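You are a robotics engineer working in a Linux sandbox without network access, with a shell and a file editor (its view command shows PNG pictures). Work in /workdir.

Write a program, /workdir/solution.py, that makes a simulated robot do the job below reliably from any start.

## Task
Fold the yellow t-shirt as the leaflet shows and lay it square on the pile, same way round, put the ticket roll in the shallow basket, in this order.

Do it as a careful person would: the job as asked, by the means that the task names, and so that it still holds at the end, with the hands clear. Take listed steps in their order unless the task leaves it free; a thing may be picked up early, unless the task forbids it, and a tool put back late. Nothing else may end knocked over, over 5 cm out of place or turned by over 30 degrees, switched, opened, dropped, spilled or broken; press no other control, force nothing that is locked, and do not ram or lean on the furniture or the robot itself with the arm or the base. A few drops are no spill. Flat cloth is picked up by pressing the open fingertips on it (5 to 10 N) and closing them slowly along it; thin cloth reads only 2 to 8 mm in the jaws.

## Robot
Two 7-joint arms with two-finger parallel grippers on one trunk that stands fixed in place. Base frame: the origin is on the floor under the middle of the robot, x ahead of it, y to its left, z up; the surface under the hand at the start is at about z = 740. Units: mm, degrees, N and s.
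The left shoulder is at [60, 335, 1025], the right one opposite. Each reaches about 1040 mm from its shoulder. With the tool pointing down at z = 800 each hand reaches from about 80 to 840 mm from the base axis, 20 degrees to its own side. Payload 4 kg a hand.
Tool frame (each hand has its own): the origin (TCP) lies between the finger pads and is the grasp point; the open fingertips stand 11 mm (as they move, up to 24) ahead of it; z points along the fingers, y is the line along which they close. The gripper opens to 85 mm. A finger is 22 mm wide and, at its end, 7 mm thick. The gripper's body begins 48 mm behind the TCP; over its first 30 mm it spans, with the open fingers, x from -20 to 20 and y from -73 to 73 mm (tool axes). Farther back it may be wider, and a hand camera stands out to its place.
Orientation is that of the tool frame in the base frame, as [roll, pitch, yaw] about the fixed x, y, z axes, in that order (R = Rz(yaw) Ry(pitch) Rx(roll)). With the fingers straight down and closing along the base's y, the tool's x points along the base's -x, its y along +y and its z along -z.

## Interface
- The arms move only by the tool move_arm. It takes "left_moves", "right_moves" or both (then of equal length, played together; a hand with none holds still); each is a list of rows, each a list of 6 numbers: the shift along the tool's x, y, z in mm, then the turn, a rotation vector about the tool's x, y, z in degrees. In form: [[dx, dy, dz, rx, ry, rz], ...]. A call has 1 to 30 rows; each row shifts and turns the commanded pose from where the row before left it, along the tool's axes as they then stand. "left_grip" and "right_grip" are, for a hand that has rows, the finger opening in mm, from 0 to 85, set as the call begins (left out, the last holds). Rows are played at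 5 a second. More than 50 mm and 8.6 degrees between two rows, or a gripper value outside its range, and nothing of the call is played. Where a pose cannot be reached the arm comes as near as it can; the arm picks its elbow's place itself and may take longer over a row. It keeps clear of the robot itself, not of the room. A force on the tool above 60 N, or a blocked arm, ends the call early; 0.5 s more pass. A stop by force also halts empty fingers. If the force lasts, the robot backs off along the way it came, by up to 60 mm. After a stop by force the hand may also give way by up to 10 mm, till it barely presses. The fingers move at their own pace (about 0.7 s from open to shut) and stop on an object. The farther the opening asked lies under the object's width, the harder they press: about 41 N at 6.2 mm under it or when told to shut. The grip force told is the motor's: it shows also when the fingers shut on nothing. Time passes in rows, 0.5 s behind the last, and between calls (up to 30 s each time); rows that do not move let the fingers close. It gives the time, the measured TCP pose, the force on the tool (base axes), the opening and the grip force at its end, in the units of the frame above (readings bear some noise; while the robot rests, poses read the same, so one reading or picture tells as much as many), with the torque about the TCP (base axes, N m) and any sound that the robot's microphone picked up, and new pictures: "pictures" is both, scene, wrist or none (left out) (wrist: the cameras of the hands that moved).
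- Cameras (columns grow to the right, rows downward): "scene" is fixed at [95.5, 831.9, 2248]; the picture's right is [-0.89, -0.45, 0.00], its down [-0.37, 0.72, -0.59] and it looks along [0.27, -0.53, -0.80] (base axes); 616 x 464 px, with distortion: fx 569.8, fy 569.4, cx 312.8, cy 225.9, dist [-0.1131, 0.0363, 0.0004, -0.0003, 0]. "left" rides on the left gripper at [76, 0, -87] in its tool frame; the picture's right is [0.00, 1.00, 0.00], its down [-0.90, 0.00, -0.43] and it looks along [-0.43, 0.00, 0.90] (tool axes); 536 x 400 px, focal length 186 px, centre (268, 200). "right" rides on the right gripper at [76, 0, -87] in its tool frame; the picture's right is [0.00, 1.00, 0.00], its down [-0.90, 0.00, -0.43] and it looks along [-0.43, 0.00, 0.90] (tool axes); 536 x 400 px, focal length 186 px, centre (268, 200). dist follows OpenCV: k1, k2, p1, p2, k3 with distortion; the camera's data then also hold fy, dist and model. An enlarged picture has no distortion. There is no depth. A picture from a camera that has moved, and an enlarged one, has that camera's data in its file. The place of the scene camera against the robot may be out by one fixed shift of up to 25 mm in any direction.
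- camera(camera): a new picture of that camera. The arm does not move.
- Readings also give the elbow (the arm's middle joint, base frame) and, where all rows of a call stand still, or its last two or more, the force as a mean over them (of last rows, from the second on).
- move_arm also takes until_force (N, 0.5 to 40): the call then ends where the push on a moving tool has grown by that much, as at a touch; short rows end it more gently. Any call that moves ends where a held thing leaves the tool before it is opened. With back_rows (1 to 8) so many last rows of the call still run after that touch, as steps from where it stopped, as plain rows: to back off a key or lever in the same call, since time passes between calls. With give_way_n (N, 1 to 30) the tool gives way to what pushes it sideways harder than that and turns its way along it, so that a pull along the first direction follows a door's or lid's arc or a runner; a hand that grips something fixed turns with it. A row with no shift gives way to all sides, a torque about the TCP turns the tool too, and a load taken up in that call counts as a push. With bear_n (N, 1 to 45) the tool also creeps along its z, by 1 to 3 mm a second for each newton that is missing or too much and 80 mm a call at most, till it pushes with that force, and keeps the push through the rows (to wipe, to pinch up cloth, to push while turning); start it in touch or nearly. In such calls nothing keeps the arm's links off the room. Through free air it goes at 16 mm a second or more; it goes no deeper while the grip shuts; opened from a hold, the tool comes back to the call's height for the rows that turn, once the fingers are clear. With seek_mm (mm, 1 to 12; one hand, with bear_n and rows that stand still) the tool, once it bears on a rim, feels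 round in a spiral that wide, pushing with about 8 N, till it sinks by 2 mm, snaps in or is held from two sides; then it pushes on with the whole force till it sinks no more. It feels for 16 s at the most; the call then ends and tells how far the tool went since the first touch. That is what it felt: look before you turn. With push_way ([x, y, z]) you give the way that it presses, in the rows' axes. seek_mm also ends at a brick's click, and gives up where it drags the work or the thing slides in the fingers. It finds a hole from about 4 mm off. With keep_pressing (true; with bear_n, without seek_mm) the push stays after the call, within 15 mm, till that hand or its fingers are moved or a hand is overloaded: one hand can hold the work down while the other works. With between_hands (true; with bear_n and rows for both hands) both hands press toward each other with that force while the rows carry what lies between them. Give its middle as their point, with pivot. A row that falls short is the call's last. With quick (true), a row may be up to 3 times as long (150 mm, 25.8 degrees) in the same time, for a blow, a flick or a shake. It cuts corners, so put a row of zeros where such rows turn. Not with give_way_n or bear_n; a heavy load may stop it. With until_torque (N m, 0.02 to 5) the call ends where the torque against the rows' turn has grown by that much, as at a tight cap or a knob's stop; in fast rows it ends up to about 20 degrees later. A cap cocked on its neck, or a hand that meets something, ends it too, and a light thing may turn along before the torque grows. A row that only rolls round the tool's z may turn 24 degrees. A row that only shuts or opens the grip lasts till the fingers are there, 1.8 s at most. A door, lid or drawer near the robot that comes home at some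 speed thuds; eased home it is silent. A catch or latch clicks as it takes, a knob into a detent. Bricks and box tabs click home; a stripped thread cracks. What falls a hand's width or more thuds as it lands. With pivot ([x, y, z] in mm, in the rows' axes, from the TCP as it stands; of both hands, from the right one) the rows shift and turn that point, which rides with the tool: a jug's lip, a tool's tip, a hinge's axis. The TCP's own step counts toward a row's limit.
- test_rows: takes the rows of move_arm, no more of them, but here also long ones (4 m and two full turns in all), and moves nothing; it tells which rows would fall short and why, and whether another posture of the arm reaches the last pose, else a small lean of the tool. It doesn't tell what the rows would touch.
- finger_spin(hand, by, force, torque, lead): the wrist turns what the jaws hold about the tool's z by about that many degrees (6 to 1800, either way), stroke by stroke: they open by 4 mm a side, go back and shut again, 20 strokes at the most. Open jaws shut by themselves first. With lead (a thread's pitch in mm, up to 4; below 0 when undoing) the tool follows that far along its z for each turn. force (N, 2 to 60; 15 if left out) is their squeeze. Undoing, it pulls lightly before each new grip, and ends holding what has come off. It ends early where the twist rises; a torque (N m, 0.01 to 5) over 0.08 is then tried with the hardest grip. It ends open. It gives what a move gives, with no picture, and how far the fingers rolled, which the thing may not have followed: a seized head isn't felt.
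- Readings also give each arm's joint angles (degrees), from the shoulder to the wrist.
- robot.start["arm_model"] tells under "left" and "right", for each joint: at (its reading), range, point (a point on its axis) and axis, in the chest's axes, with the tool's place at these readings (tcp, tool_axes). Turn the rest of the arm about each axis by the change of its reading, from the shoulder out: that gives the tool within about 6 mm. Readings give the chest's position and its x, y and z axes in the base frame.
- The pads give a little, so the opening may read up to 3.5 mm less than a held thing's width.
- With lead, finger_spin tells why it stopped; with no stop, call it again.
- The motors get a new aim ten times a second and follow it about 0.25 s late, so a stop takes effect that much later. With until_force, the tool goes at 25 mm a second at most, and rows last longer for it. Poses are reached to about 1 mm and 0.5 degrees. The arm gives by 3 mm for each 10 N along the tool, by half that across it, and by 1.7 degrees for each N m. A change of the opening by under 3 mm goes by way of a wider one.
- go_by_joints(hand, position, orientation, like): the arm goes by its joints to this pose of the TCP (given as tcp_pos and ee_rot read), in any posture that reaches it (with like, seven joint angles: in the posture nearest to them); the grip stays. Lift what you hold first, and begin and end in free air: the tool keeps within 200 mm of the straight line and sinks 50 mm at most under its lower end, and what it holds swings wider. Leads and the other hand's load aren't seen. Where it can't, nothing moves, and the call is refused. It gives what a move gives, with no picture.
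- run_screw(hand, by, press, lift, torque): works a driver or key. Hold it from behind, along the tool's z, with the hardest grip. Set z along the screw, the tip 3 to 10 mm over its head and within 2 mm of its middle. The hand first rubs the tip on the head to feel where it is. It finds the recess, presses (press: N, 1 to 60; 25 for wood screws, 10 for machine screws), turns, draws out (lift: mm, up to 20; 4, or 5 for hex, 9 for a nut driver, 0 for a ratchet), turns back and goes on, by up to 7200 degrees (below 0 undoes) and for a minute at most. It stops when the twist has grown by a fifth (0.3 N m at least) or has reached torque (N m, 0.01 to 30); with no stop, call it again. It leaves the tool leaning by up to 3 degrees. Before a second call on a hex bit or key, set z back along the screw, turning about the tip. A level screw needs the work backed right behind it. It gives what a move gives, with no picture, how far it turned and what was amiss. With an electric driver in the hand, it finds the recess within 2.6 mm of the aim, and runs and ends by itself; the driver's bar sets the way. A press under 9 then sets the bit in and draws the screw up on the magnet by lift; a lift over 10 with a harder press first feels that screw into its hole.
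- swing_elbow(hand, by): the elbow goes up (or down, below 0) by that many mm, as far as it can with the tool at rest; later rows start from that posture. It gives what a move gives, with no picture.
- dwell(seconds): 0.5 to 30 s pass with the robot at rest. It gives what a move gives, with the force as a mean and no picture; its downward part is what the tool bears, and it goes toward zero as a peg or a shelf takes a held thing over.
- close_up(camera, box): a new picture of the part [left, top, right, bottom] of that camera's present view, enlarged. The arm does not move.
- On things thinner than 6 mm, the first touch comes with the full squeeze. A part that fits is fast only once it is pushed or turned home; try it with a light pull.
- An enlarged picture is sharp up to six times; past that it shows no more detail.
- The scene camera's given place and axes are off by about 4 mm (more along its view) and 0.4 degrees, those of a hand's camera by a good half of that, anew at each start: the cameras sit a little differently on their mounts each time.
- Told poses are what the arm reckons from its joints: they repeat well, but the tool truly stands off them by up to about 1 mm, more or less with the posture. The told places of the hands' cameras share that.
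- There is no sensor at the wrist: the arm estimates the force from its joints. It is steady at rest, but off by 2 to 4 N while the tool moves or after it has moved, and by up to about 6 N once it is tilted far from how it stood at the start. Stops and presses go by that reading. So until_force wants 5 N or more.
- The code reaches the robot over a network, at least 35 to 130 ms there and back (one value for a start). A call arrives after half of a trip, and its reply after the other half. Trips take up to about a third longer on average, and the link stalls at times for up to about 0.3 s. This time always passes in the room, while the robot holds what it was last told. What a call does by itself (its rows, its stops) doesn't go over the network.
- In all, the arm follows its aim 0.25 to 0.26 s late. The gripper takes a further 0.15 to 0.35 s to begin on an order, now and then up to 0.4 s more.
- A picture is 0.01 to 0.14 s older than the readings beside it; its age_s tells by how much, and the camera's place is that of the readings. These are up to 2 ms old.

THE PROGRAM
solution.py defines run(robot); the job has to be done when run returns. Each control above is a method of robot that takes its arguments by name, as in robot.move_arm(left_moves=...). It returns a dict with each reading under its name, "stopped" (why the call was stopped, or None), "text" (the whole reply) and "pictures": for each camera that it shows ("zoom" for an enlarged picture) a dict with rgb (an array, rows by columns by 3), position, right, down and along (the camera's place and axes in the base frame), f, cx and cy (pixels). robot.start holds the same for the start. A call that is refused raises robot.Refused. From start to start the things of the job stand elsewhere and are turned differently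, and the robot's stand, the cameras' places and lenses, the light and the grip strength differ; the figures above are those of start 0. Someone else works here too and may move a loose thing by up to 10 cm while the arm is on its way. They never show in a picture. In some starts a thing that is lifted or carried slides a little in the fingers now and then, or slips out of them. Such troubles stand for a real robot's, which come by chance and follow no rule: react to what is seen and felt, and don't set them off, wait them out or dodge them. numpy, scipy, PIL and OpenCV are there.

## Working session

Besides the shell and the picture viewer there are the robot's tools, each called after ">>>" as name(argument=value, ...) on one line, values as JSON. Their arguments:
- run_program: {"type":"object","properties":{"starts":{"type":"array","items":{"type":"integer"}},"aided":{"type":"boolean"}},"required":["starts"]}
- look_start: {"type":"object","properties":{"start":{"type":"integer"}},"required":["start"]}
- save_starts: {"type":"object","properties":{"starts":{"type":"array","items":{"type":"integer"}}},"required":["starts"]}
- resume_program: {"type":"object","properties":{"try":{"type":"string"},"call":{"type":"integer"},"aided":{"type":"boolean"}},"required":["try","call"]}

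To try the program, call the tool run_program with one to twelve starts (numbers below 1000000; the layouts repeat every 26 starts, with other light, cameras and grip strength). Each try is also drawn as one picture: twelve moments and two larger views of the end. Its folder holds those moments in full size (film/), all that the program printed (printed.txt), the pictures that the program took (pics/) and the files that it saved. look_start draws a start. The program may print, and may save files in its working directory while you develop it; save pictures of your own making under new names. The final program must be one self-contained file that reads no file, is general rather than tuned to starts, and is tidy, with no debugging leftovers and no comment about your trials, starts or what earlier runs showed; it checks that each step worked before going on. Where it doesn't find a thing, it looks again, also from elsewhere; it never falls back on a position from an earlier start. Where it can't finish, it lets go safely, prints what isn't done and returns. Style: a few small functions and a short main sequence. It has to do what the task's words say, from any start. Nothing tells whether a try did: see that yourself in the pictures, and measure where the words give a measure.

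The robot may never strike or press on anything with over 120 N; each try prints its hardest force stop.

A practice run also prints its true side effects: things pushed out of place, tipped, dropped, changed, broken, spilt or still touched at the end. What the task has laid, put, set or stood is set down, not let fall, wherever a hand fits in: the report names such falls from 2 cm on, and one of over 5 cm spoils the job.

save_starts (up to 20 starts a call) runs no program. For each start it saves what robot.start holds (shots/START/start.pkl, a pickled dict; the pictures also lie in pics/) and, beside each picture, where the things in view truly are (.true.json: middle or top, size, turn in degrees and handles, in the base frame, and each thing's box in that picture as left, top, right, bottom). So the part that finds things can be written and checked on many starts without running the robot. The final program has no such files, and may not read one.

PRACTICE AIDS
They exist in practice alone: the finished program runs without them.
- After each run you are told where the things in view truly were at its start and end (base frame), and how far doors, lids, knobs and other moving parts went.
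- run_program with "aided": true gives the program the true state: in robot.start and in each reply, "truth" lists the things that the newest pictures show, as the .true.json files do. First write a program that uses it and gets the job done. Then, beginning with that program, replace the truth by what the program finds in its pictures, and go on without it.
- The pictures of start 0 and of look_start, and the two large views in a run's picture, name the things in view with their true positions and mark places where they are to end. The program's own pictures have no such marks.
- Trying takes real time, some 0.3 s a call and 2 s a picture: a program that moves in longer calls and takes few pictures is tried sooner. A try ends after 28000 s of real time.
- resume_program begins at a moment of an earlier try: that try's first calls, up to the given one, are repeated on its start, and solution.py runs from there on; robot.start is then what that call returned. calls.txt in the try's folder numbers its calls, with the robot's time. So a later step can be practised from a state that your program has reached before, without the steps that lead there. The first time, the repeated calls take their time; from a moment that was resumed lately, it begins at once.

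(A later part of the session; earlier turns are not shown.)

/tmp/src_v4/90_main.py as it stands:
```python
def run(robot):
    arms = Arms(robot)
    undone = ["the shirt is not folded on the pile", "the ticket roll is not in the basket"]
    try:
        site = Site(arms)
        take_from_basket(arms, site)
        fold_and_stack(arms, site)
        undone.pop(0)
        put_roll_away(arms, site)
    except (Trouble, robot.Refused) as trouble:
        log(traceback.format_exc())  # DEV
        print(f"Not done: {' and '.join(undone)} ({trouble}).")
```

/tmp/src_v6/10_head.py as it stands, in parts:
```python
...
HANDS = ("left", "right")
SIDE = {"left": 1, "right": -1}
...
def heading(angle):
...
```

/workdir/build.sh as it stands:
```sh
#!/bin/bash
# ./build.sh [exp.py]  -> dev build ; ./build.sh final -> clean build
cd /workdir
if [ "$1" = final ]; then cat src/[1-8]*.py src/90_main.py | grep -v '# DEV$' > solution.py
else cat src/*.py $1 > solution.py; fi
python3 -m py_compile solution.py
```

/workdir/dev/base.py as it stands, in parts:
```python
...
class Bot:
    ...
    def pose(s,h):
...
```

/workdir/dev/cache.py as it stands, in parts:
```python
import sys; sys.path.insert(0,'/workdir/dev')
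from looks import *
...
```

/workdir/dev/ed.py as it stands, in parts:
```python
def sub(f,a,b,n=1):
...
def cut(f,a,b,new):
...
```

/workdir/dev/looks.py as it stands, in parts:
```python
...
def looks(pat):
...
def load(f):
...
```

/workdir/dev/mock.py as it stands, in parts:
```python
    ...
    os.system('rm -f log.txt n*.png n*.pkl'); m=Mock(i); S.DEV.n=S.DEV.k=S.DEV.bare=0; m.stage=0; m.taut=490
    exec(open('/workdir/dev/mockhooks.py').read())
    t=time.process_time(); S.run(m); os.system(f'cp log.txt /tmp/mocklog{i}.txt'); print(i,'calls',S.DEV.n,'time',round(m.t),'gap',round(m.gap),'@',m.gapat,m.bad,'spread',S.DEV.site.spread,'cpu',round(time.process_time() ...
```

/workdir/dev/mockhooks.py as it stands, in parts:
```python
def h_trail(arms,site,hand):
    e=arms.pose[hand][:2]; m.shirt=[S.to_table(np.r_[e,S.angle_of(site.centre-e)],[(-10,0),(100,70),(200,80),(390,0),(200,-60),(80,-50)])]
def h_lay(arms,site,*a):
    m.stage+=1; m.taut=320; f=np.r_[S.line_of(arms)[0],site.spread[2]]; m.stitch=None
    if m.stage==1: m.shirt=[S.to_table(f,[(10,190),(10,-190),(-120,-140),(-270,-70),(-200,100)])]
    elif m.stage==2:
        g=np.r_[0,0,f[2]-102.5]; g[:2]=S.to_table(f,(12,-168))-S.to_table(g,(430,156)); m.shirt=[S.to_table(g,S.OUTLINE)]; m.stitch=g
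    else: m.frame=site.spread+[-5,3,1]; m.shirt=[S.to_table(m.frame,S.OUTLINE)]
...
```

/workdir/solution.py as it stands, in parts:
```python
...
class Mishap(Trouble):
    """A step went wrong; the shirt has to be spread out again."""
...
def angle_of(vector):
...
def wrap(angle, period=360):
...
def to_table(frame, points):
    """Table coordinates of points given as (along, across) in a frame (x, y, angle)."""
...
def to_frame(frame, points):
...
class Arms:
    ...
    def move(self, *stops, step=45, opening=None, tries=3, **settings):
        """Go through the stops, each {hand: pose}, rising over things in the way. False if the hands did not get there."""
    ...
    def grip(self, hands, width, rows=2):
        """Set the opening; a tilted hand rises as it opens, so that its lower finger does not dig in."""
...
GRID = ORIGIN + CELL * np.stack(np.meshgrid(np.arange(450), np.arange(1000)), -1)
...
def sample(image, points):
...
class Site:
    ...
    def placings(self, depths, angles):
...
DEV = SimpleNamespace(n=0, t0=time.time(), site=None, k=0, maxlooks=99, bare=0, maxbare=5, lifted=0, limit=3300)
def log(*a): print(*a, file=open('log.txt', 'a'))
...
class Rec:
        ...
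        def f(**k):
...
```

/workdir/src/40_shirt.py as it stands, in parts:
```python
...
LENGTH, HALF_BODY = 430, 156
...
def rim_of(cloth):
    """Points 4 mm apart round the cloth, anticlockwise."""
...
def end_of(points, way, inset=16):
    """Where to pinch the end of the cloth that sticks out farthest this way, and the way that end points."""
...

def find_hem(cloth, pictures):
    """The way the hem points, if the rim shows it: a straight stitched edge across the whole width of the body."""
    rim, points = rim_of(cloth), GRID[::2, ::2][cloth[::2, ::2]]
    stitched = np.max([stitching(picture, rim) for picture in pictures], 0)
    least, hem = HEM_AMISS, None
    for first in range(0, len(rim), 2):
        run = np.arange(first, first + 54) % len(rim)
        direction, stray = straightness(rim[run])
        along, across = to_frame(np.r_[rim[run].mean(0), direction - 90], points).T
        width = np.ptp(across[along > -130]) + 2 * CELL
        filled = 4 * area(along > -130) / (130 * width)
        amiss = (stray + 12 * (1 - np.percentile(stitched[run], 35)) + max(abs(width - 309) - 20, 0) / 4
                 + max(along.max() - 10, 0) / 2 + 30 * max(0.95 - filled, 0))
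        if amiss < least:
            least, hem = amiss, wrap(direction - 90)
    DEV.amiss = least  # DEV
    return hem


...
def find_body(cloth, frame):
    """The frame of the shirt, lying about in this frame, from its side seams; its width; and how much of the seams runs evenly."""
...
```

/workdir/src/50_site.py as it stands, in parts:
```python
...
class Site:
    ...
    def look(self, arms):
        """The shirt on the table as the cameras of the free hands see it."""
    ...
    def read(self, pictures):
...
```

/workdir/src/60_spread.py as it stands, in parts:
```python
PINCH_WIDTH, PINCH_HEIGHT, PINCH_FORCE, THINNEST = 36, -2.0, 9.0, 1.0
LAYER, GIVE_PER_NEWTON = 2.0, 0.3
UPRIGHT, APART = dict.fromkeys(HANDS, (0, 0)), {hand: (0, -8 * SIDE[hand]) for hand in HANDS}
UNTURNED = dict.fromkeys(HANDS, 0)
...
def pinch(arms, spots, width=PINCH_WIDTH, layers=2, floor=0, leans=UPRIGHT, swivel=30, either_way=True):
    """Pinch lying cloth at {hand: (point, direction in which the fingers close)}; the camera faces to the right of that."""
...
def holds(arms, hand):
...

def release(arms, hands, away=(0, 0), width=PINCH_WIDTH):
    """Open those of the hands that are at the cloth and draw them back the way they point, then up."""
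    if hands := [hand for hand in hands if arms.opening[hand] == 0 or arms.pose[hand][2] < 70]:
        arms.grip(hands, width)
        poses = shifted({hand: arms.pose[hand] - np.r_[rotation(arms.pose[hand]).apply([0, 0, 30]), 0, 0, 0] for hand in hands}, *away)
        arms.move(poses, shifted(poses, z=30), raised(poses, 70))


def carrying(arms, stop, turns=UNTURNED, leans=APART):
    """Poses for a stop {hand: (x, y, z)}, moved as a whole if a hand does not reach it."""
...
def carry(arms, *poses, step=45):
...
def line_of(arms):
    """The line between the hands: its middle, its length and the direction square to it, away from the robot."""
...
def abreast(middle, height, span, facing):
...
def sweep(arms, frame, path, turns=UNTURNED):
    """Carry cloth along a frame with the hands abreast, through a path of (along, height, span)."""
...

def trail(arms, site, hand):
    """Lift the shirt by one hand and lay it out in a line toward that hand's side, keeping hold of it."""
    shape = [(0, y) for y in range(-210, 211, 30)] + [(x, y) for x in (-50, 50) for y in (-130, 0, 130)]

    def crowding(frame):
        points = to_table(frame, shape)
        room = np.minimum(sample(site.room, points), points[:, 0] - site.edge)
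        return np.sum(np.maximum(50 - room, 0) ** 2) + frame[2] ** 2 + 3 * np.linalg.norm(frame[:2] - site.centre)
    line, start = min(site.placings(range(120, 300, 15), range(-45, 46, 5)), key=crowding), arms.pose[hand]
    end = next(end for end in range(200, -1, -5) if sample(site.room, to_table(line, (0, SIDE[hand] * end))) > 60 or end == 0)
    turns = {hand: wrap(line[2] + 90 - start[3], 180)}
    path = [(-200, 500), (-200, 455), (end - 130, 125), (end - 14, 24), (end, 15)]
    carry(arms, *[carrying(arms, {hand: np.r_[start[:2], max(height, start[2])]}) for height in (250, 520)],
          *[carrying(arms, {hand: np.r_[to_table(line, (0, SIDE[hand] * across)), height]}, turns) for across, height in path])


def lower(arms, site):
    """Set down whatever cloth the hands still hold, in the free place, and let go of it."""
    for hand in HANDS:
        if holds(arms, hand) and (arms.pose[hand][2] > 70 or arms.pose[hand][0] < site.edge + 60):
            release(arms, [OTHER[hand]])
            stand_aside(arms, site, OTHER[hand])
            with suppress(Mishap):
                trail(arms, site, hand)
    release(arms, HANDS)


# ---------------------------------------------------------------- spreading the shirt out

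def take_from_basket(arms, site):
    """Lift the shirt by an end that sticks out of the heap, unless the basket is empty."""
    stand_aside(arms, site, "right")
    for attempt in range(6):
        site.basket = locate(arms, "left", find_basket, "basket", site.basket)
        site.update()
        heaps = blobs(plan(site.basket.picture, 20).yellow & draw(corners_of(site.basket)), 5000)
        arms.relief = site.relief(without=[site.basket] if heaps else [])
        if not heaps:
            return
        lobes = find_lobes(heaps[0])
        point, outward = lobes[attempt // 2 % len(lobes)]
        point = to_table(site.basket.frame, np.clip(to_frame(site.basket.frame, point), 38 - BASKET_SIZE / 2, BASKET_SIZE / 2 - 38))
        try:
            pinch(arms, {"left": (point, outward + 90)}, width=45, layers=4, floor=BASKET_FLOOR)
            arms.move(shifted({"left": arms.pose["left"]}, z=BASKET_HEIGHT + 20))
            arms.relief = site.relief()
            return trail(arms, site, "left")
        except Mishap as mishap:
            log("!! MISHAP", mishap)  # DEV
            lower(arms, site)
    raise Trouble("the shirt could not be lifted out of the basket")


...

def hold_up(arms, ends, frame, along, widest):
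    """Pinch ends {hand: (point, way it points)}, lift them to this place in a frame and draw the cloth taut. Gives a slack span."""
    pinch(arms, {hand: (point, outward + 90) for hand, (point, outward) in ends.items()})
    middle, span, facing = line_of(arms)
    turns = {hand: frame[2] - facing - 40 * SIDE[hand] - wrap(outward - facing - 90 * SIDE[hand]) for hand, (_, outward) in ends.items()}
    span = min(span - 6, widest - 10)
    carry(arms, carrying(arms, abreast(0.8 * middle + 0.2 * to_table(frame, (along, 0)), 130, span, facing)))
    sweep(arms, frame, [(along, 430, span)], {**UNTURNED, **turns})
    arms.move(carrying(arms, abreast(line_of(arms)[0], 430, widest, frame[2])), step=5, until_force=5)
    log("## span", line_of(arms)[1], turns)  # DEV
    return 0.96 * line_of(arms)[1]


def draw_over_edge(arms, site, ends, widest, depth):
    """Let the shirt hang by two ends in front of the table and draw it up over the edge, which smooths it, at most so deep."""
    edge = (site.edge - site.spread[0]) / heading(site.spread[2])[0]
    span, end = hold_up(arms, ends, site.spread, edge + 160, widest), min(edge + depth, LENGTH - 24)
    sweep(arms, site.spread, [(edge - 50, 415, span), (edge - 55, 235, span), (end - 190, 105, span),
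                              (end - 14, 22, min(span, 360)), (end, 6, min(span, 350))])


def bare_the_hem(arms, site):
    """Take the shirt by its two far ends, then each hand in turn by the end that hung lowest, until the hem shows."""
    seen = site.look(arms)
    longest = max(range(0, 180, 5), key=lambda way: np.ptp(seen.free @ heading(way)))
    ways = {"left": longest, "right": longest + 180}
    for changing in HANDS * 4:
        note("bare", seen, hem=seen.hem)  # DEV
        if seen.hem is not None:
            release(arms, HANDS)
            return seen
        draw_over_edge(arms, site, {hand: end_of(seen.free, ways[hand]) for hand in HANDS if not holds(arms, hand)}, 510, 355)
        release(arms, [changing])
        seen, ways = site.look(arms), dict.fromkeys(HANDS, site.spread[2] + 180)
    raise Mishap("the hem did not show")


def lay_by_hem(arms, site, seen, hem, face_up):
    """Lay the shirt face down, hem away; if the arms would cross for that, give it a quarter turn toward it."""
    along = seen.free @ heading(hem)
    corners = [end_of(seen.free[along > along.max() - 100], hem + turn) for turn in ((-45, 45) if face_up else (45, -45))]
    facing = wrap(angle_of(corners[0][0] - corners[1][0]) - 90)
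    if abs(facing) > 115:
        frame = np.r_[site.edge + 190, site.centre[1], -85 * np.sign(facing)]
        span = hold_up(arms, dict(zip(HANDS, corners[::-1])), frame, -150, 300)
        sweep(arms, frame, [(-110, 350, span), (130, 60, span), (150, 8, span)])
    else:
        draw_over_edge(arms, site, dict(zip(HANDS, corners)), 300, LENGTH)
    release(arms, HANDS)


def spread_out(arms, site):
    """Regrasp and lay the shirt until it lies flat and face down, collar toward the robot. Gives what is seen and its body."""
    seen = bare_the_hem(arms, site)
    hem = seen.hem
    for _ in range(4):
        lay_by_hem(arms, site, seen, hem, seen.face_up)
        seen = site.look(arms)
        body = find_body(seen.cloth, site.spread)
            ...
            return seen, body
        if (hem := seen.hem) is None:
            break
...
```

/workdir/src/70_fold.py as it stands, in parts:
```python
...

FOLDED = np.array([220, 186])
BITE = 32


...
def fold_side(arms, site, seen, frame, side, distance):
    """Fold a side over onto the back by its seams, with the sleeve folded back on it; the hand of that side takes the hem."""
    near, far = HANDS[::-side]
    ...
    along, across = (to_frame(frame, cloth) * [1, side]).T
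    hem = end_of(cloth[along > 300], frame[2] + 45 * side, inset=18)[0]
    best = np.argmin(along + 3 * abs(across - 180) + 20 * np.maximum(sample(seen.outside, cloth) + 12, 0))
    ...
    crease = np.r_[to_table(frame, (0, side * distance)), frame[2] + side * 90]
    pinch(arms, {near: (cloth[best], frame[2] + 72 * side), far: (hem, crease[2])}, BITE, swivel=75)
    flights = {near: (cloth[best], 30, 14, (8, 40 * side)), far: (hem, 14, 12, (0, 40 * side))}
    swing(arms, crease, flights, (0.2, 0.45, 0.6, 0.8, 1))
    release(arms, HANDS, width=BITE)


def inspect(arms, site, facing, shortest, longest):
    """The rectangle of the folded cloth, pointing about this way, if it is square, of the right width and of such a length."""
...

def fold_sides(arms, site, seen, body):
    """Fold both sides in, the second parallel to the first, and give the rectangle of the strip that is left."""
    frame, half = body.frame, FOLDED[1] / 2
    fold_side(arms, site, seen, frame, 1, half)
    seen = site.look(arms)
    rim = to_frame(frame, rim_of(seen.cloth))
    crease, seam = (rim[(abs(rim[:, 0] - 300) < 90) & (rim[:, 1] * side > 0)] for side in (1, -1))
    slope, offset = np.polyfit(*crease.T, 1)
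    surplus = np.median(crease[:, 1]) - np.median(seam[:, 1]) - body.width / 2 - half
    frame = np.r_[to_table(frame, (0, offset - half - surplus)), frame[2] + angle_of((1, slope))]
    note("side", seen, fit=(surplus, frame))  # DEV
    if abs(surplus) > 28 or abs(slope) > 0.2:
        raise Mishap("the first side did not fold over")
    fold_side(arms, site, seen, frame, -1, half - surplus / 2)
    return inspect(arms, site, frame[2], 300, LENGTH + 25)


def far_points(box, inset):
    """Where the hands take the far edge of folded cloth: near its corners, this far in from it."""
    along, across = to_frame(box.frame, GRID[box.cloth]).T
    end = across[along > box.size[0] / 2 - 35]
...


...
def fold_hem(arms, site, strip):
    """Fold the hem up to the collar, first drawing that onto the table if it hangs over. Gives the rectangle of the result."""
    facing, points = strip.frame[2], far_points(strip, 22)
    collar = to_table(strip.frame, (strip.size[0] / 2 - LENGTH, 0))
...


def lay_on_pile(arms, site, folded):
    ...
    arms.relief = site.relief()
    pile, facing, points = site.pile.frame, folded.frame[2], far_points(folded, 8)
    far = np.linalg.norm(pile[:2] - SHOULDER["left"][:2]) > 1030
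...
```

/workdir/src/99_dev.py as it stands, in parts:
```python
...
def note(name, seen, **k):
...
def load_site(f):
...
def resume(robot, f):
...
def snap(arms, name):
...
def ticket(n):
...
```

View /workdir/pics/m.png

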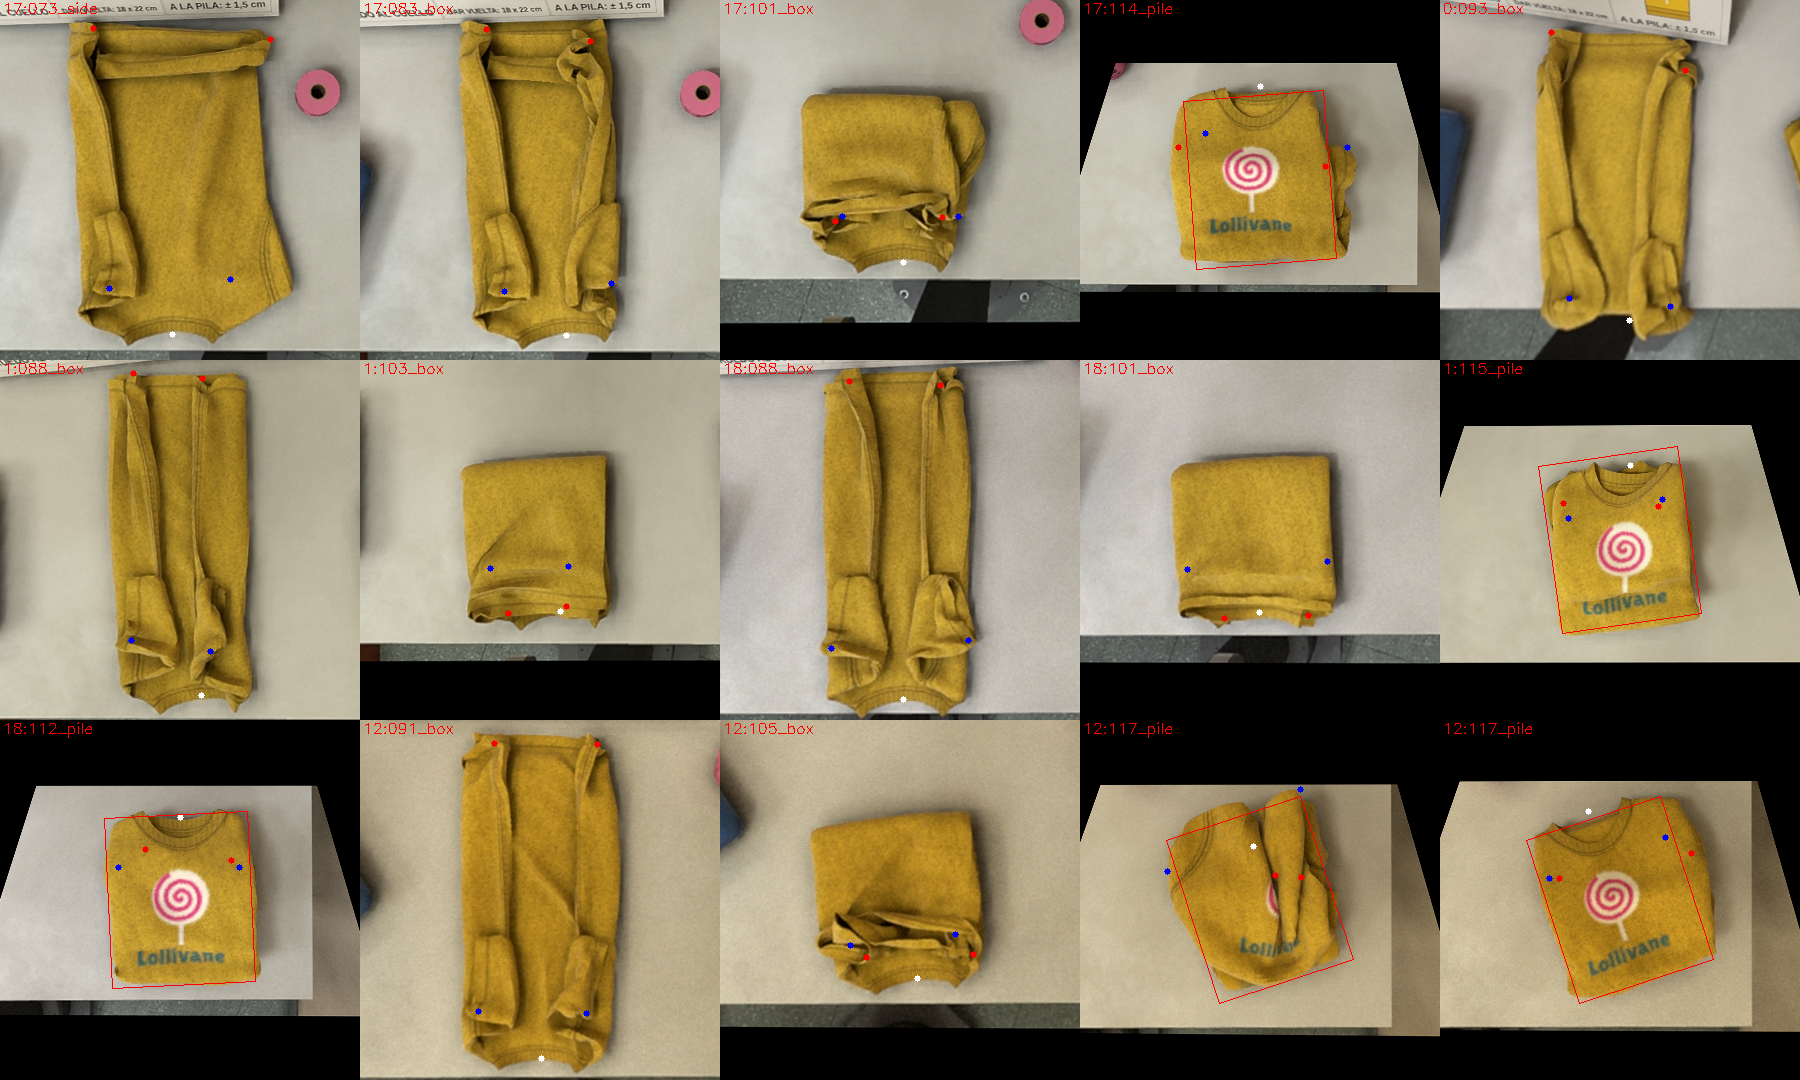

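```bash
cd /workdir && for s in 0 17 21 12 5; do echo "== $s"; grep -e '## span' -e '>hold_up ' -e 'hold_up>carry' runs/023_start$s/log.txt | sed 's/np.float64//g; s/\[[0-9]*|[0-9.]*\]//; s/  */ /g; s/\[ /[/g; s/\(\.[0-9]\)[0-9]*/\1/g; s/[a-z_]*>//g; s/stopped in row.*/STOP/' | paste - - - | cut -c1-250; done; python3 dev/rv.py 3 480 260 023_0:062 023_0:075 023_21:071
```

```text
== 0
29 carry l[555 -48 895][-115 0 -9] F[1 -1 0] w6.5 r[413 -347 893][-89 0 9] F[1 0 -1] w3.0 	31 hold_up l[460 44 1194][-115 0 -9] F[0 -4 0] w6.1 r[431 -369 1194][-54 0 9] F[1 3 0] w3.0 STOP	## span 405.6 {'right': (35.0)}
42 carry l[386 6 894][-42 0 -9] F[1 -1 1] w3.0 r[367 -286 893][38 0 8] F[-1 0 1] w3.0 	44 hold_up l[607 13 1194][-150 12 -18] F[-2 0 1] w1.9 r[315 -28 1193][45 0 9] F[2 0 0] w3.0 	## span 299.9 {'left': (-172.8), 'right': (6.8)}
54 carry l[359 -285 893][43 0 -9] F[3 0 0] w3.4 r[560 -300 893][-44 0 9] F[0 0 -1] w2.3 	56 hold_up l[452 -42 1194][-119 2 -9] F[2 -4 -1] w3.0 r[438 -280 1193][-54 0 9] F[1 4 -1] w2.3 STOP	## span 231.3 {'left': (-162.1), 'right': (-10.1)}
67 carry l[586 -73 891][42 0 -8] F[2 0 0] w3.0 r[536 -328 893][-46 0 8] F[0 0 2] w2.7 	69 hold_up l[455 -12 1193][46 0 -9] F[1 -4 -1] w3.0 r[435 -312 1193][-54 0 9] F[0 3 0] w2.7 STOP	## span 293.4 {'left': (4.2), 'right': (-7.8)}
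== 17
30 carry l[457 205 894][-90 0 -9] F[1 1 -2] w5.6 r[418 -178 893][77 0 9] F[0 -1 1] w4.8 	32 hold_up l[449 273 1193][-90 0 -9] F[2 -1 0] w5.6 r[449 -190 1194][130 0 9] F[-1 3 0] w4.8 STOP	## span 455.5 {'right': (53.1)}
43 carry l[372 149 893][-38 0 -9] F[1 2 0] w2.8 r[380 -152 894][51 0 9] F[-2 -1 0] w3.2 	45 hold_up l[318 -90 1192][-45 0 -9] F[4 2 -2] w2.8 r[612 -126 1193][150 9 12] F[-1 1 0] w3.2 	## span 300.0 {'left': (-7.1), 'right': (163.9)}
55 carry l[616 152 894][30 0 -9] F[2 2 0] w3.6 r[350 177 893][-38 0 9] F[-1 0 -2] w4.0 	57 hold_up l[451 196 1193][50 0 -9] F[1 -3 -1] w3.6 r[449 -113 1194][130 0 9] F[-1 3 -1] w3.6 	## span 300.0 {'left': (20.2), 'right': (168.4)}
== 21
28 carry l[448 243 893][-90 0 -9] F[1 0 0] w6.8 r[465 -143 893][-73 0 9] F[-1 0 0] w4.0 	30 hold_up l[445 246 1193][-90 0 -9] F[-1 -2 1] w6.4 r[446 -222 1193][-50 0 9] F[0 3 1] w4.0 STOP	## span 461.0 {'right': (23.1)}
39 carry l[397 3 893][1 0 -9] F[0 0 1] w2.0 r[619 -146 894][-50 0 9] F[0 2 0] w4.0 	41 hold_up l[445 175 1194][-130 0 -10] F[0 -6 1] w2.0 r[445 -152 1194][-50 0 9] F[-1 7 2] w4.0 STOP	## span 319.2 {'left': (-131.2)}
50 carry l[628 157 891][-130 0 -8] F[0 0 0] w2.0 r[321 14 892][5 0 8] F[-1 0 1] w3.3 	52 hold_up l[447 218 1192][-130 0 -8] F[0 -4 0] w2.0 r[446 -192 1193][130 0 9] F[-1 5 0] w3.3 STOP	## span 403.3 {'right': (125.1)}
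63 carry l[391 167 893][-56 0 -9] F[0 0 1] w2.4 r[607 127 889][40 3 9] F[-1 0 0] w4.4 	65 hold_up l[446 160 1195][-130 0 -9] F[0 -5 0] w2.4 r[445 -137 1193][-50 0 9] F[-1 4 -1] w4.0 STOP	## span 289.5 {'left': (-74.1), 'right': (-89.3)}
== 12
32 carry l[552 -26 895][-85 0 -9] F[0 -2 1] w4.4 r[542 -402 894][65 0 9] F[0 -1 1] w3.6 	34 hold_up l[545 48 1194][-85 5 -9] F[-1 -4 1] w4.4 r[545 -425 1193][130 5 9] F[0 1 1] w4.0 STOP	## span 465.5 {'right': (64.9)}
46 carry l[466 -1 895][-47 0 -9] F[0 -1 2] w2.4 r[457 -297 893][41 0 9] F[0 0 1] w3.2 	48 hold_up l[704 -16 1187][-150 27 -21] F[-4 -2 0] w2.4 r[416 -57 1192][45 0 9] F[2 -2 2] w3.2 	## span 299.9 {'left': (-168.4), 'right': (3.6)}
58 carry l[686 -291 888][-42 24 -30] F[-2 0 2] w5.6 r[448 -324 893][30 0 9] F[0 -2 0] w5.2 	60 hold_up l[545 -36 1193][50 9 -16] F[-2 2 1] w0.0 r[547 -338 1192][130 3 9] F[0 -2 0] w4.8 STOP	## span 292.0 {'left': (92.0), 'right': (100.2)}
71 carry l[401 -235 894][-47 0 -9] F[-1 0 1] w4.0 r[785 -303 894][-45 9 9] F[0 -1 2] w4.0 	73 hold_up l[546 41 1194][-130 4 -10] F[-1 -4 2] w4.0 r[546 -414 1194][-50 4 8] F[-1 2 0] w4.0 STOP	## span 447.3 {'left': (-83.1), 'right': (-5.3)}
== 5
31 carry l[604 -75 893][65 0 -9] F[0 0 0] w6.5 r[506 -408 894][-89 0 9] F[2 1 -1] w4.7 	33 hold_up l[498 -33 1193][65 5 -12] F[-1 -2 1] w6.5 r[499 -456 1194][-50 3 6] F[2 2 -1] w4.7 STOP	## span 414.5 {'right': (38.6)}
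45 carry l[435 -129 894][-39 0 -9] F[0 0 0] w2.5 r[436 -423 892][46 0 9] F[0 1 -1] w3.6 	47 hold_up l[365 -366 1187][-45 6 -39] F[0 0 1] w2.5 r[658 -412 1191][135 18 9] F[-2 0 -1] w3.6 	## span 299.9 {'left': (-6.4), 'right': (169.2)}
61 carry l[658 -100 892][17 6 -11] F[-1 0 2] w4.3 r[362 -358 892][39 0 8] F[1 1 -2] w3.6 	63 hold_up l[499 9 1194][35 3 -9] F[-1 -3 0] w4.3 r[500 -494 1194][130 0 -5] F[0 4 -2] w3.6 STOP	## span 500.9 {'left': (18.0), 'right': (90.6)}
```

View /workdir/pics/m.png

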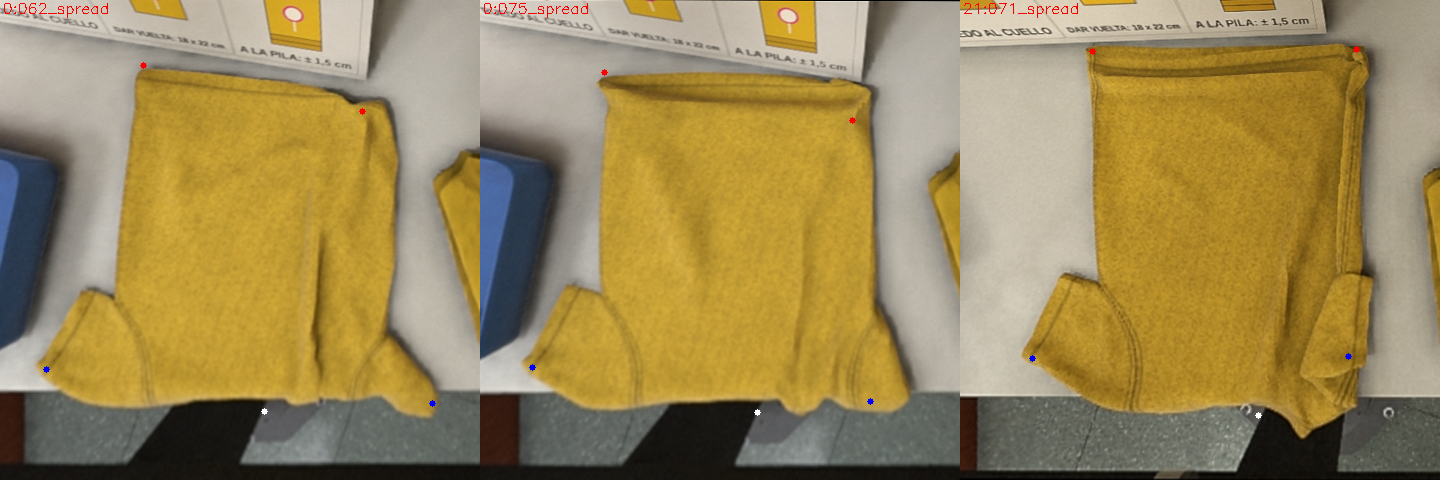

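```bash
cd /workdir && cat > exp.py <<'E'

def flip(arms, site, seen, v):
    hem = seen.hem; along = seen.free @ heading(hem); pts = seen.free[along > along.max() - 100]
    spots = {}
    for hand in HANDS:
        s = -SIDE[hand]; tip = pts[np.argmax(pts @ heading(hem + 45 * s))]
        spots[hand] = (tip - v['a'] * heading(hem) - v['b'] * s * heading(hem + 90), hem + v['out'] * s + 90)
    pinch(arms, spots, v['w'], leans=v.get('leans', UPRIGHT))
    frame = site.spread; middle, span, facing = line_of(arms); span -= v['slack']
    edge = (site.edge - frame[0]) / heading(frame[2])[0]; end = LENGTH - 28
    carry(arms, carrying(arms, abreast(middle + [30, 0], 130, span, facing)))
    sweep(arms, frame, [(edge + 100, 430, span), (edge - 50, 415, span)], {h: frame[2] - facing - SIDE[h] * v['turn'] for h in HANDS})
    sweep(arms, frame, [(edge - 55, 235, span), (end - 190, 105, span), (end - 14, 22, span), (end, 6, span)])
    snap(arms, 'held')
    release(arms, HANDS, away=8 * heading(frame[2]))
V = [dict(a=11, b=11, out=45, w=36, slack=34, turn=85),
     dict(a=4, b=16, out=90, w=30, slack=8, turn=0),
     dict(a=1, b=20, out=0, w=36, slack=36, turn=0)]
def experiment(robot):
    arms, site = resume(robot, '023_start12/n039_bare.pkl'); arms.opening['right'] = 0
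    v = V[ticket('flip1')]; print(v)
    seen = site.read(load_site('/workdir/runs/023_start12/n039_bare.pkl')[1]['pictures'])
    release(arms, HANDS); flip(arms, site, seen, v)
    seen = site.look(arms); body = find_body(seen.cloth, site.spread)
    note("spread", seen, hem=seen.hem, fit=(body.width, body.frame))
E
./build.sh exp.py
```

```text
(no output)
```

>>> resume_program(try="023_start12", call=41, aided=true)

```text
start 12: the program ran to its end; ended at 121 s after 18 calls; force stops 0; side effects: none; picture: runs/024_start12/film.png
truly, at the start (base frame, mm): yellow t-shirt middle [635.0, 157.0, 782.0], its own corners (two of the hem, then the upper outer ends) [[640.0, 118.0, 746.0], [615.0, 172.0, 745.0], [567.0, 212.0, 745.0], [704.0, 141.0, 745.0]], the middle of its top edge [602.0, 188.0, 796.0], 18% lying open; ticket roll middle [779.0, -462.0, 755.0], turned 144.0 degrees; shallow basket middle [627.0, 152.0, 770.0], turned -55.0 degrees
truly, at the end (base frame, mm): yellow t-shirt middle [590.0, -183.0, 744.0], its own corners (two of the hem, then the upper outer ends) [[797.0, -342.0, 749.0], [789.0, -46.0, 760.0], [495.0, 51.0, 753.0], [497.0, -412.0, 750.0]], the middle of its top edge [394.0, -177.0, 742.0], 89% lying open; ticket roll middle [779.0, -462.0, 755.0], turned 144.0 degrees; shirt basket top [627.0, 152.0, 744.0], turned -55.0 degrees
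{'a': 11, 'b': 11, 'out': 45, 'w': 36, 'slack': 34, 'turn': 85}
```

>>> resume_program(try="023_start12", call=41, aided=true)

```text
start 12: the program ran to its end; ended at 117 s after 18 calls; force stops 0; side effects: none; picture: runs/025_start12/film.png
truly, at the start (base frame, mm): yellow t-shirt middle [635.0, 157.0, 782.0], its own corners (two of the hem, then the upper outer ends) [[640.0, 118.0, 746.0], [615.0, 172.0, 745.0], [567.0, 212.0, 745.0], [704.0, 141.0, 745.0]], the middle of its top edge [602.0, 188.0, 796.0], 18% lying open; ticket roll middle [779.0, -462.0, 755.0], turned 144.0 degrees; shallow basket middle [627.0, 152.0, 770.0], turned -55.0 degrees
truly, at the end (base frame, mm): yellow t-shirt middle [591.0, -186.0, 743.0], its own corners (two of the hem, then the upper outer ends) [[796.0, -346.0, 756.0], [813.0, -41.0, 751.0], [491.0, 50.0, 751.0], [484.0, -417.0, 751.0]], the middle of its top edge [394.0, -176.0, 743.0], 98% lying open; ticket roll middle [779.0, -462.0, 755.0], turned 144.0 degrees; shirt basket top [627.0, 152.0, 744.0], turned -55.0 degrees
{'a': 4, 'b': 16, 'out': 90, 'w': 30, 'slack': 8, 'turn': 0}
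```

>>> resume_program(try="023_start12", call=41, aided=true)

```text
start 12: the program ran to its end; ended at 122 s after 19 calls; force stops 0; side effects: none; picture: runs/026_start12/film.png
truly, at the start (base frame, mm): yellow t-shirt middle [635.0, 157.0, 782.0], its own corners (two of the hem, then the upper outer ends) [[640.0, 118.0, 746.0], [615.0, 172.0, 745.0], [567.0, 212.0, 745.0], [704.0, 141.0, 745.0]], the middle of its top edge [602.0, 188.0, 796.0], 18% lying open; ticket roll middle [779.0, -462.0, 755.0], turned 144.0 degrees; shallow basket middle [627.0, 152.0, 770.0], turned -55.0 degrees
truly, at the end (base frame, mm): yellow t-shirt middle [617.0, -187.0, 744.0], its own corners (two of the hem, then the upper outer ends) [[791.0, -330.0, 769.0], [784.0, -61.0, 753.0], [519.0, 48.0, 752.0], [518.0, -418.0, 753.0]], the middle of its top edge [422.0, -182.0, 742.0], 93% lying open; ticket roll middle [779.0, -462.0, 755.0], turned 144.0 degrees; shirt basket top [627.0, 152.0, 744.0], turned -55.0 degrees
{'a': 1, 'b': 20, 'out': 0, 'w': 36, 'slack': 36, 'turn': 0}
```

```bash
cd /workdir; grep -h -e began -e '## n' runs/02[456]*/log.txt | cut -c1-150; python3 dev/rv.py 3 440 260 024:spread 025:spread 026:spread
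```

```text
## began Thu Dec 24 01:19:27 2026
## n018_spread area 128556.0 up {'hem': '7@0', 'fit': (np.float64(290.551), array([ 354.3, -171.5,   -3. ]))}
## began Thu Dec 24 01:25:15 2026
## n018_spread area 142472.0 up {'hem': '0@-0', 'fit': (np.float64(310.229), array([ 380.6, -179.4,   -2.2]))}
## began Thu Dec 24 01:29:12 2026
## n019_spread area 135964.0 up {'hem': '2@-0', 'fit': (np.float64(310.092), array([ 388.3, -192.6,    0.9]))}
```

View /workdir/pics/m.png

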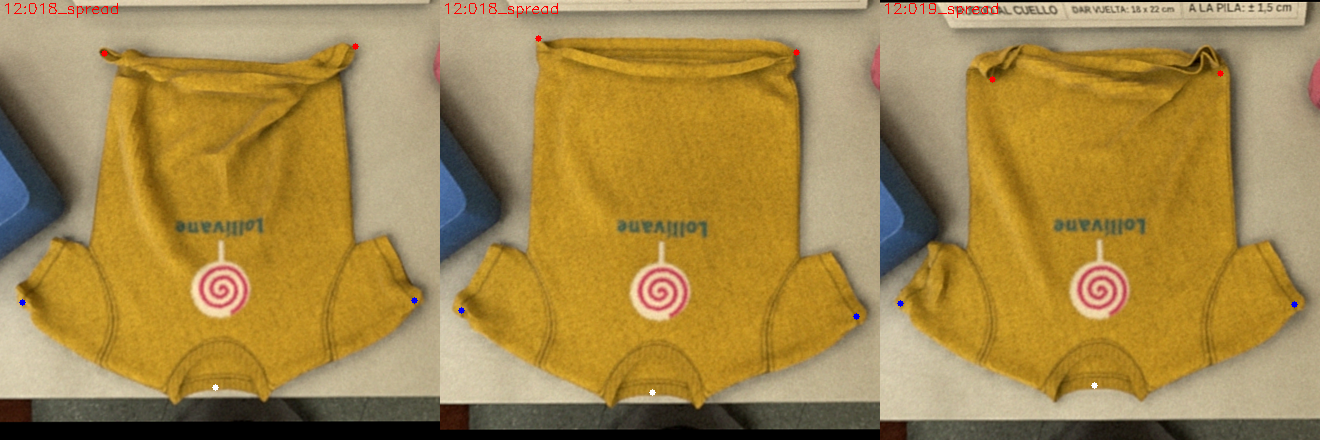

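```bash
cd /workdir && ./lg 025_start12 1 16 150 | grep -v truth | head -14; cat > /tmp/e.py <<'E'
import sys; sys.path.insert(0,'/workdir/dev')
from ed import *
cut('60_spread.py','def trail','def lower','''def trail(arms, site, hand, side, outward):
    """Lift the shirt by one end, which now points this way, and lay it out in a line with that end to one side."""
    shape = [(0, side * y) for y in range(-240, 211, 30)] + [(x, y) for x in (-50, 50) for y in (-130, 0, 130)]

    def crowding(frame):
        points = to_table(frame, shape)
        room = np.minimum(sample(site.room, points), points[:, 0] - site.edge)
        return np.sum(np.maximum(50 - room, 0) ** 2) + frame[2] ** 2 + 3 * np.linalg.norm(frame[:2] - site.centre)
    line, start = min(site.placings(range(120, 300, 15), range(-45, 46, 5)), key=crowding), arms.pose[hand]
    end = next(end for end in range(200, -1, -5) if sample(site.room, to_table(line, (0, side * end))) > 50 or end == 0)
    turns = {hand: wrap(start[3] + line[2] + 90 * side - outward) - start[3]}
    path = [(end - 460, 500), (end - 450, 420), (end - 150, 125), (end - 14, 24), (end, 10)]
    log("## trail", line, end, turns)  # DEV
    carry(arms, *[carrying(arms, {hand: np.r_[start[:2], max(height, start[2])]}) for height in (250, 520)],
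          *[carrying(arms, {hand: np.r_[to_table(line, (0, side * across)), height]}, turns) for across, height in path])
    release(arms, [hand], away=10 * side * heading(line[2] + 90))


''')
sub('60_spread.py','trail(arms, site, hand)\n','trail(arms, site, hand, SIDE[hand], 90 * SIDE[hand])\n')
sub('60_spread.py','trail(arms, site, "left")','trail(arms, site, "left", -1, outward)')
cut('60_spread.py','def hold_up','def draw_over_edge','''def hold_up(arms, ends, frame, along, widest):
    """Pinch ends {hand: (point, way it points)}, lift them to this place in a frame and draw the cloth taut. Gives a slack span."""
    pinch(arms, {hand: (point, outward + 90) for hand, (point, outward) in ends.items()})
    middle, span, facing = line_of(arms)
    turns = {hand: frame[2] - facing - wrap(outward - facing - 90 * SIDE[hand]) for hand, (_, outward) in ends.items()}
    span = min(span - 8, widest)
    carry(arms, carrying(arms, abreast(0.8 * middle + 0.2 * to_table(frame, (along, 0)), 130, span, facing)))
    sweep(arms, frame, [(along, 430, span)], {**UNTURNED, **turns})
    if span > widest - 12:
        return span
    taut = not arms.move(carrying(arms, abreast(line_of(arms)[0], 430, widest, frame[2])), step=5, until_force=5)
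    log("## span", line_of(arms)[1], turns)  # DEV
    if not all(holds(arms, hand) for hand in HANDS):
        raise Mishap("the cloth slipped out of the fingers")
    return line_of(arms)[1] * (0.96 if taut else 1)


''')
sub('60_spread.py','for changing in HANDS * 4:','for changing in sorted(2 * HANDS) * 2:')
sub('60_spread.py','then each hand in turn by the end that hung lowest','then with one hand at a time by the end that hung lowest')
cut('60_spread.py','def lay_by_hem','def spread_out','''def lay_by_hem(arms, site, seen):
    """Lay the shirt face down, hem away; if the arms would cross for that, lay it by one side, which is a step toward it."""
    face_up = seen.face_up or abs(seen.hem) > 115
    facing = wrap(seen.hem + 180 * face_up)
    if abs(facing) > 115:
        side = -1 if seen.hem > 0 else 1
        ends = [end_of(seen.free, seen.hem + side * turn) for turn in (45, 110)]
        draw_over_edge(arms, site, dict(zip(HANDS[::side], ends)), WIDEST, SHALLOW)
    else:
        corners = [corner_of(seen.free, seen.hem, side, (4, 16)) for side in ((-1, 1) if face_up else (1, -1))]
        draw_over_edge(arms, site, {hand: (point, facing + 90 * SIDE[hand]) for hand, point in zip(HANDS, corners)}, HEM_SPAN, LENGTH)
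    release(arms, HANDS, away=8 * heading(site.spread[2]))


''')
sub('60_spread.py','}, 510, 355)','}, WIDEST, SHALLOW)')
sub('60_spread.py','spreading the shirt out\n\n','spreading the shirt out\n\nWIDEST, HEM_SPAN, SHALLOW = 510, 282, 360\n\n\n')
sub('60_spread.py','min(edge + depth, LENGTH - 24)','min(edge + depth, LENGTH - 28)')
sub('60_spread.py','''    hem = seen.hem
    for _ in range(4):
        lay_by_hem(arms, site, seen, hem, seen.face_up)''','''    for _ in range(4):
        lay_by_hem(arms, site, seen)''')
sub('60_spread.py','(hem := seen.hem) is None','seen.hem is None')
sub('60_spread.py','THINNEST = 36,','THINNEST = 32,')
sub('40_shirt.py','def find_hem','''def corner_of(points, way, side, insets):
    """A point near one corner of the cloth's edge that points this way: so far in from that edge and from the side."""
    points = points[points @ heading(way) > np.max(points @ heading(way)) - 100]
    corner = points[np.argmax(points @ heading(way + 45 * side))]
    return to_table(np.r_[corner, way], np.multiply(insets, [-1, -side]))


def find_hem''')
sub('40_shirt.py','30 * max(0.95 - filled, 0)','70 * max(0.94 - filled, 0)')
# folding
sub('70_fold.py','FOLDED = np.array([220, 186])\nBITE = 32\n','FOLDED = np.array([224, 180])\n')
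sub('70_fold.py','end_of(cloth[along > 300], frame[2] + 45 * side, inset=18)[0]','corner_of(cloth, frame[2], side, (16, 5))')
sub('70_fold.py','}, BITE, swivel=75)','}, swivel=75)')
sub('70_fold.py','release(arms, HANDS, width=BITE)','release(arms, HANDS)')
sub('70_fold.py','far: (hem, 14, 12,','far: (hem, 10, 10,')
sub('60_spread.py','away=(0, 0), width=PINCH_WIDTH):','away=(0, 0)):')
sub('60_spread.py','arms.grip(hands, width)','arms.grip(hands, PINCH_WIDTH + 4)')
cut('70_fold.py','def fold_sides','def far_points','''def fold_sides(arms, site, seen, body):
    """Fold both sides in, the second so as to make up for the first, and give the rectangle of the strip that is left."""
    frame, half = body.frame, FOLDED[1] / 2
    fold_side(arms, site, seen, frame, 1, half)
    seen = site.look(arms)
    rim = to_frame(frame, rim_of(seen.cloth))
    slope, offset = np.polyfit(*rim[(abs(rim[:, 0] - 310) < 80) & (rim[:, 1] < 0)].T, 1)
    frame = np.r_[to_table(frame, (0, offset + body.width / 2)), frame[2] + angle_of((1, slope))]
    rim = to_frame(frame, rim_of(seen.cloth))
    surplus = np.median(rim[(abs(rim[:, 0] - 220) < 60) & (rim[:, 1] > 0), 1]) - half
    note("side", seen, fit=(surplus, frame))  # DEV
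    if abs(surplus) > 28 or abs(slope) > 0.2:
        raise Mishap("the first side did not fold over")
    fold_side(arms, site, seen, frame, -1, half - surplus / 2)
    return inspect(arms, site, frame[2], 300, LENGTH + 25)


''')
sub('70_fold.py','''def far_points(box, inset):''','''def far_points(site, box, inset):''')
sub('70_fold.py','GRID[box.cloth]','GRID[box.cloth & (site.room > 8)]')
sub('70_fold.py','far_points(strip','far_points(site, strip'); sub('70_fold.py','far_points(folded','far_points(site, folded')
sub('/workdir/dev/mockhooks.py','def h_trail(arms,site,hand):','def h_trail(arms,site,hand,*a):')
sub('/workdir/dev/mockhooks.py',"""        g=np.r_[0,0,f[2]-102.5];""","""        g=np.r_[S.to_table(f,(110,0)),f[2]+180]; m.shirt=[S.to_table(g,np.maximum(S.OUTLINE,[100,-999]))]; m.stitch=g
    elif m.stage==-2:
        g=np.r_[0,0,f[2]-102.5];""")
E
python3 /tmp/e.py; ./build.sh; ./mockall.sh | cut -c1-70; for i in 0 1 5 6 8 9 12 15 17 18 19 21; do grep -h '## trail' /tmp/mocklog$i.txt | cut -c9-60; done | sed 's/np.float64//' | paste - - -
python3 dev/cache.py 023 025; cat > /tmp/h6.py <<'E'
import sys; sys.path.insert(0,'/workdir')
import solution as S
from solution import *
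S.HEM_AMISS=11
C=pickle.load(open('/tmp/looks.pkl','rb')); U=lambda b:np.unpackbits(b).reshape(1000,450)>0
out=[]
for k,d in C.items():
    cloth=U(d['cloth']); pics=pickle.load(open(d['f'],'rb'))['pictures']; h=find_hem(cloth,pics)
    if h is None: continue
    c=[corner_of(GRID[cloth],h,s,(0,0)) for s in(1,-1)]
    H=d['tr'][0][:2,:2]; e=min(np.linalg.norm(H[::j]-c,axis=1).max() for j in(1,-1)); out.append((DEV.amiss,e,k.split('_')[0]))
print(' | '.join(f'{a:.1f}:{e:.0f}'+(' '+k)*bool(a>4 or e>45) for a,e,k in sorted(out) if a>2))
E
cd /tmp; python3 h6.py
```

```text
4 [22|91.4] release>grip r[730 -373 872][130 0 9] F[-1 -3 2] w35.6 
5 [24|92.6] experiment>release r[716 -377 971][130 0 9] F[0 -2 0] w35.6 
6 [29|96.5] pinch>press l[436 -37 785][90 0 0] F[-1 0 0] w30.0 r[422 -318 783][89 0 0] F[0 -2 2] w29.6 
7 [36|97.6] pinch>press l[436 -36 766][90 0 0] F[-1 0 8] w30.0 r[424 -318 765][89 0 0] F[0 -2 12] w30.4 
8 [55|99.2] pinch>grip l[437 -37 766][90 0 0] F[2 -2 9] w2.8 r[425 -318 766][90 1 0] F[1 -1 13] w2.8 
9 [74|100.8] flip>carry l[465 -36 894][90 0 -9] F[1 -2 1] w2.8 r[453 -317 893][90 0 8] F[0 -1 1] w2.8 
10 [106|104.1] sweep>carry l[339 -48 1179][92 0 -9] F[-1 0 1] w2.8 r[337 -327 1178][92 0 9] F[2 0 0] w2.8 
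11 [156|109.9] sweep>carry l[784 -43 768][92 15 -18] F[0 -1 3] w2.8 r[788 -328 770][92 6 9] F[0 -1 3] w2.8 
14 [180|112.4] release>grip l[784 -43 772][92 15 -18] F[-1 0 3] w36.0 r[788 -329 772][92 6 9] F[0 -2 1] w35.6 
15 [189|113.7] flip>release l[770 -33 868][92 15 -18] F[-2 -1 0] w35.6 r[777 -333 870][92 6 9] F[2 -1 0] w35.6 
16 [193|117] look>stand l[458 -18 1149][0 15 0] F[0 -1 2] w85.2 r[458 -357 1149][0 15 0] F[0 -2 2] w85.2 
## n018_spread area 142472.0 up {'hem': '0@-0','fit': ((310.229),([380.6,-179.4,-2.2]))}
0 calls 144 time 241 gap 1 @ 78 [] spread [ 208.  -144.9   -4. ] cpu 1
1 calls 144 time 237 gap -5 @ 70 [] spread [292.    4.8   4. ] cpu 14
5 calls 149 time 249 gap 3 @ 44 [] spread [ 338.  -243.1    0. ] cpu 1
6 calls 146 time 242 gap 8 @ 69 [] spread [388. -15.   8.] cpu 19
8 calls 143 time 239 gap 8 @ 79 [] spread [280.  -87.7   4. ] cpu 15
9 calls 147 time 246 gap 35 @ 99 [] spread [ 280.  -191.8  -12. ] cpu 
12 calls 150 time 250 gap 7 @ 83 [] spread [ 394. -190.    0.] cpu 14
15 calls 137 time 223 gap 36 @ 117 ['left out of reach row 0 14 3 [175
17 calls 144 time 242 gap -10 @ 70 [] spread [262.  45.   0.] cpu 17
18 calls 147 time 246 gap 34 @ 99 [] spread [ 274.  -190.2    0. ] cpu
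19 calls 148 time 240 gap 15 @ 69 [] spread [286.  18.  16.] cpu 18
21 calls 142 time 237 gap 5 @ 68 [] spread [232.   24.8   0. ] cpu 15
 [ 502.  -174.9  -25. ] 200 {'left': (-202	 [577.   34.8 -15. ] 200 {'left': (156.242	 [ 539.  -253.1  -25. ] 200 {'left': (-183
 [514.  15.  10.] 200 {'left': (-152.01004	 [472.  -67.7  30. ] 160 {'left': (200.099	 [ 577.  -171.8  -25. ] 200 {'left': (152.
 [ 544. -220.    5.] 200 {'left': (141.262	 [392.  249.7   0. ] 200 {'left': (-173.04	 [442. -25.   0.] 200 {'left': (-171.01768
 [ 487.  -220.2    5. ] 200 {'left': (-161	 [502.  48.   5.] 200 {'left': (184.740226	 [457.   44.8  -5. ] 200 {'left': (137.698
249
2.2:30 | 2.4:16 | 2.5:16 | 2.7:36 | 2.8:10 | 2.9:41 | 3.0:43 | 3.1:28 | 3.1:16 | 3.2:16 | 3.3:13 | 3.4:17 | 3.4:31 | 4.1:36 023 12:054 | 4.3:44 020 9:090 | 4.5:26 023 21:057 | 5.4:60 020 21:050 | 6.2:44 021 15:054 | 6.7:78 021 9:143 | 6.8:35 021 9:073 | 7.1:20 011 5:137 | 7.3:13 011 8:099 | 7.4:54 021 21:134 | 7.4:28 023 2:037 | 7.6:6 023 21:074 | 7.9:11 020 12:071 | 7.9:47 010 6:066 | 8.0:89 019 15:042 | 8.4:4 020 5:054 | 8.6:100 019 12:045 | 9.1:37 021 9:101 | 9.2:290 011 6:092 | 9.2:60 019 5:066 | 9.3:31 010 1:105 | 9.9:254 019 5:135 | 10.1:58 011 6:126 | 10.2:22 020 9:053 | 10.3:38 010 6:078 | 10.4:282 011 5:044 | 10.9:57 020 9:078 | 11.0:71 011 6:139
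```

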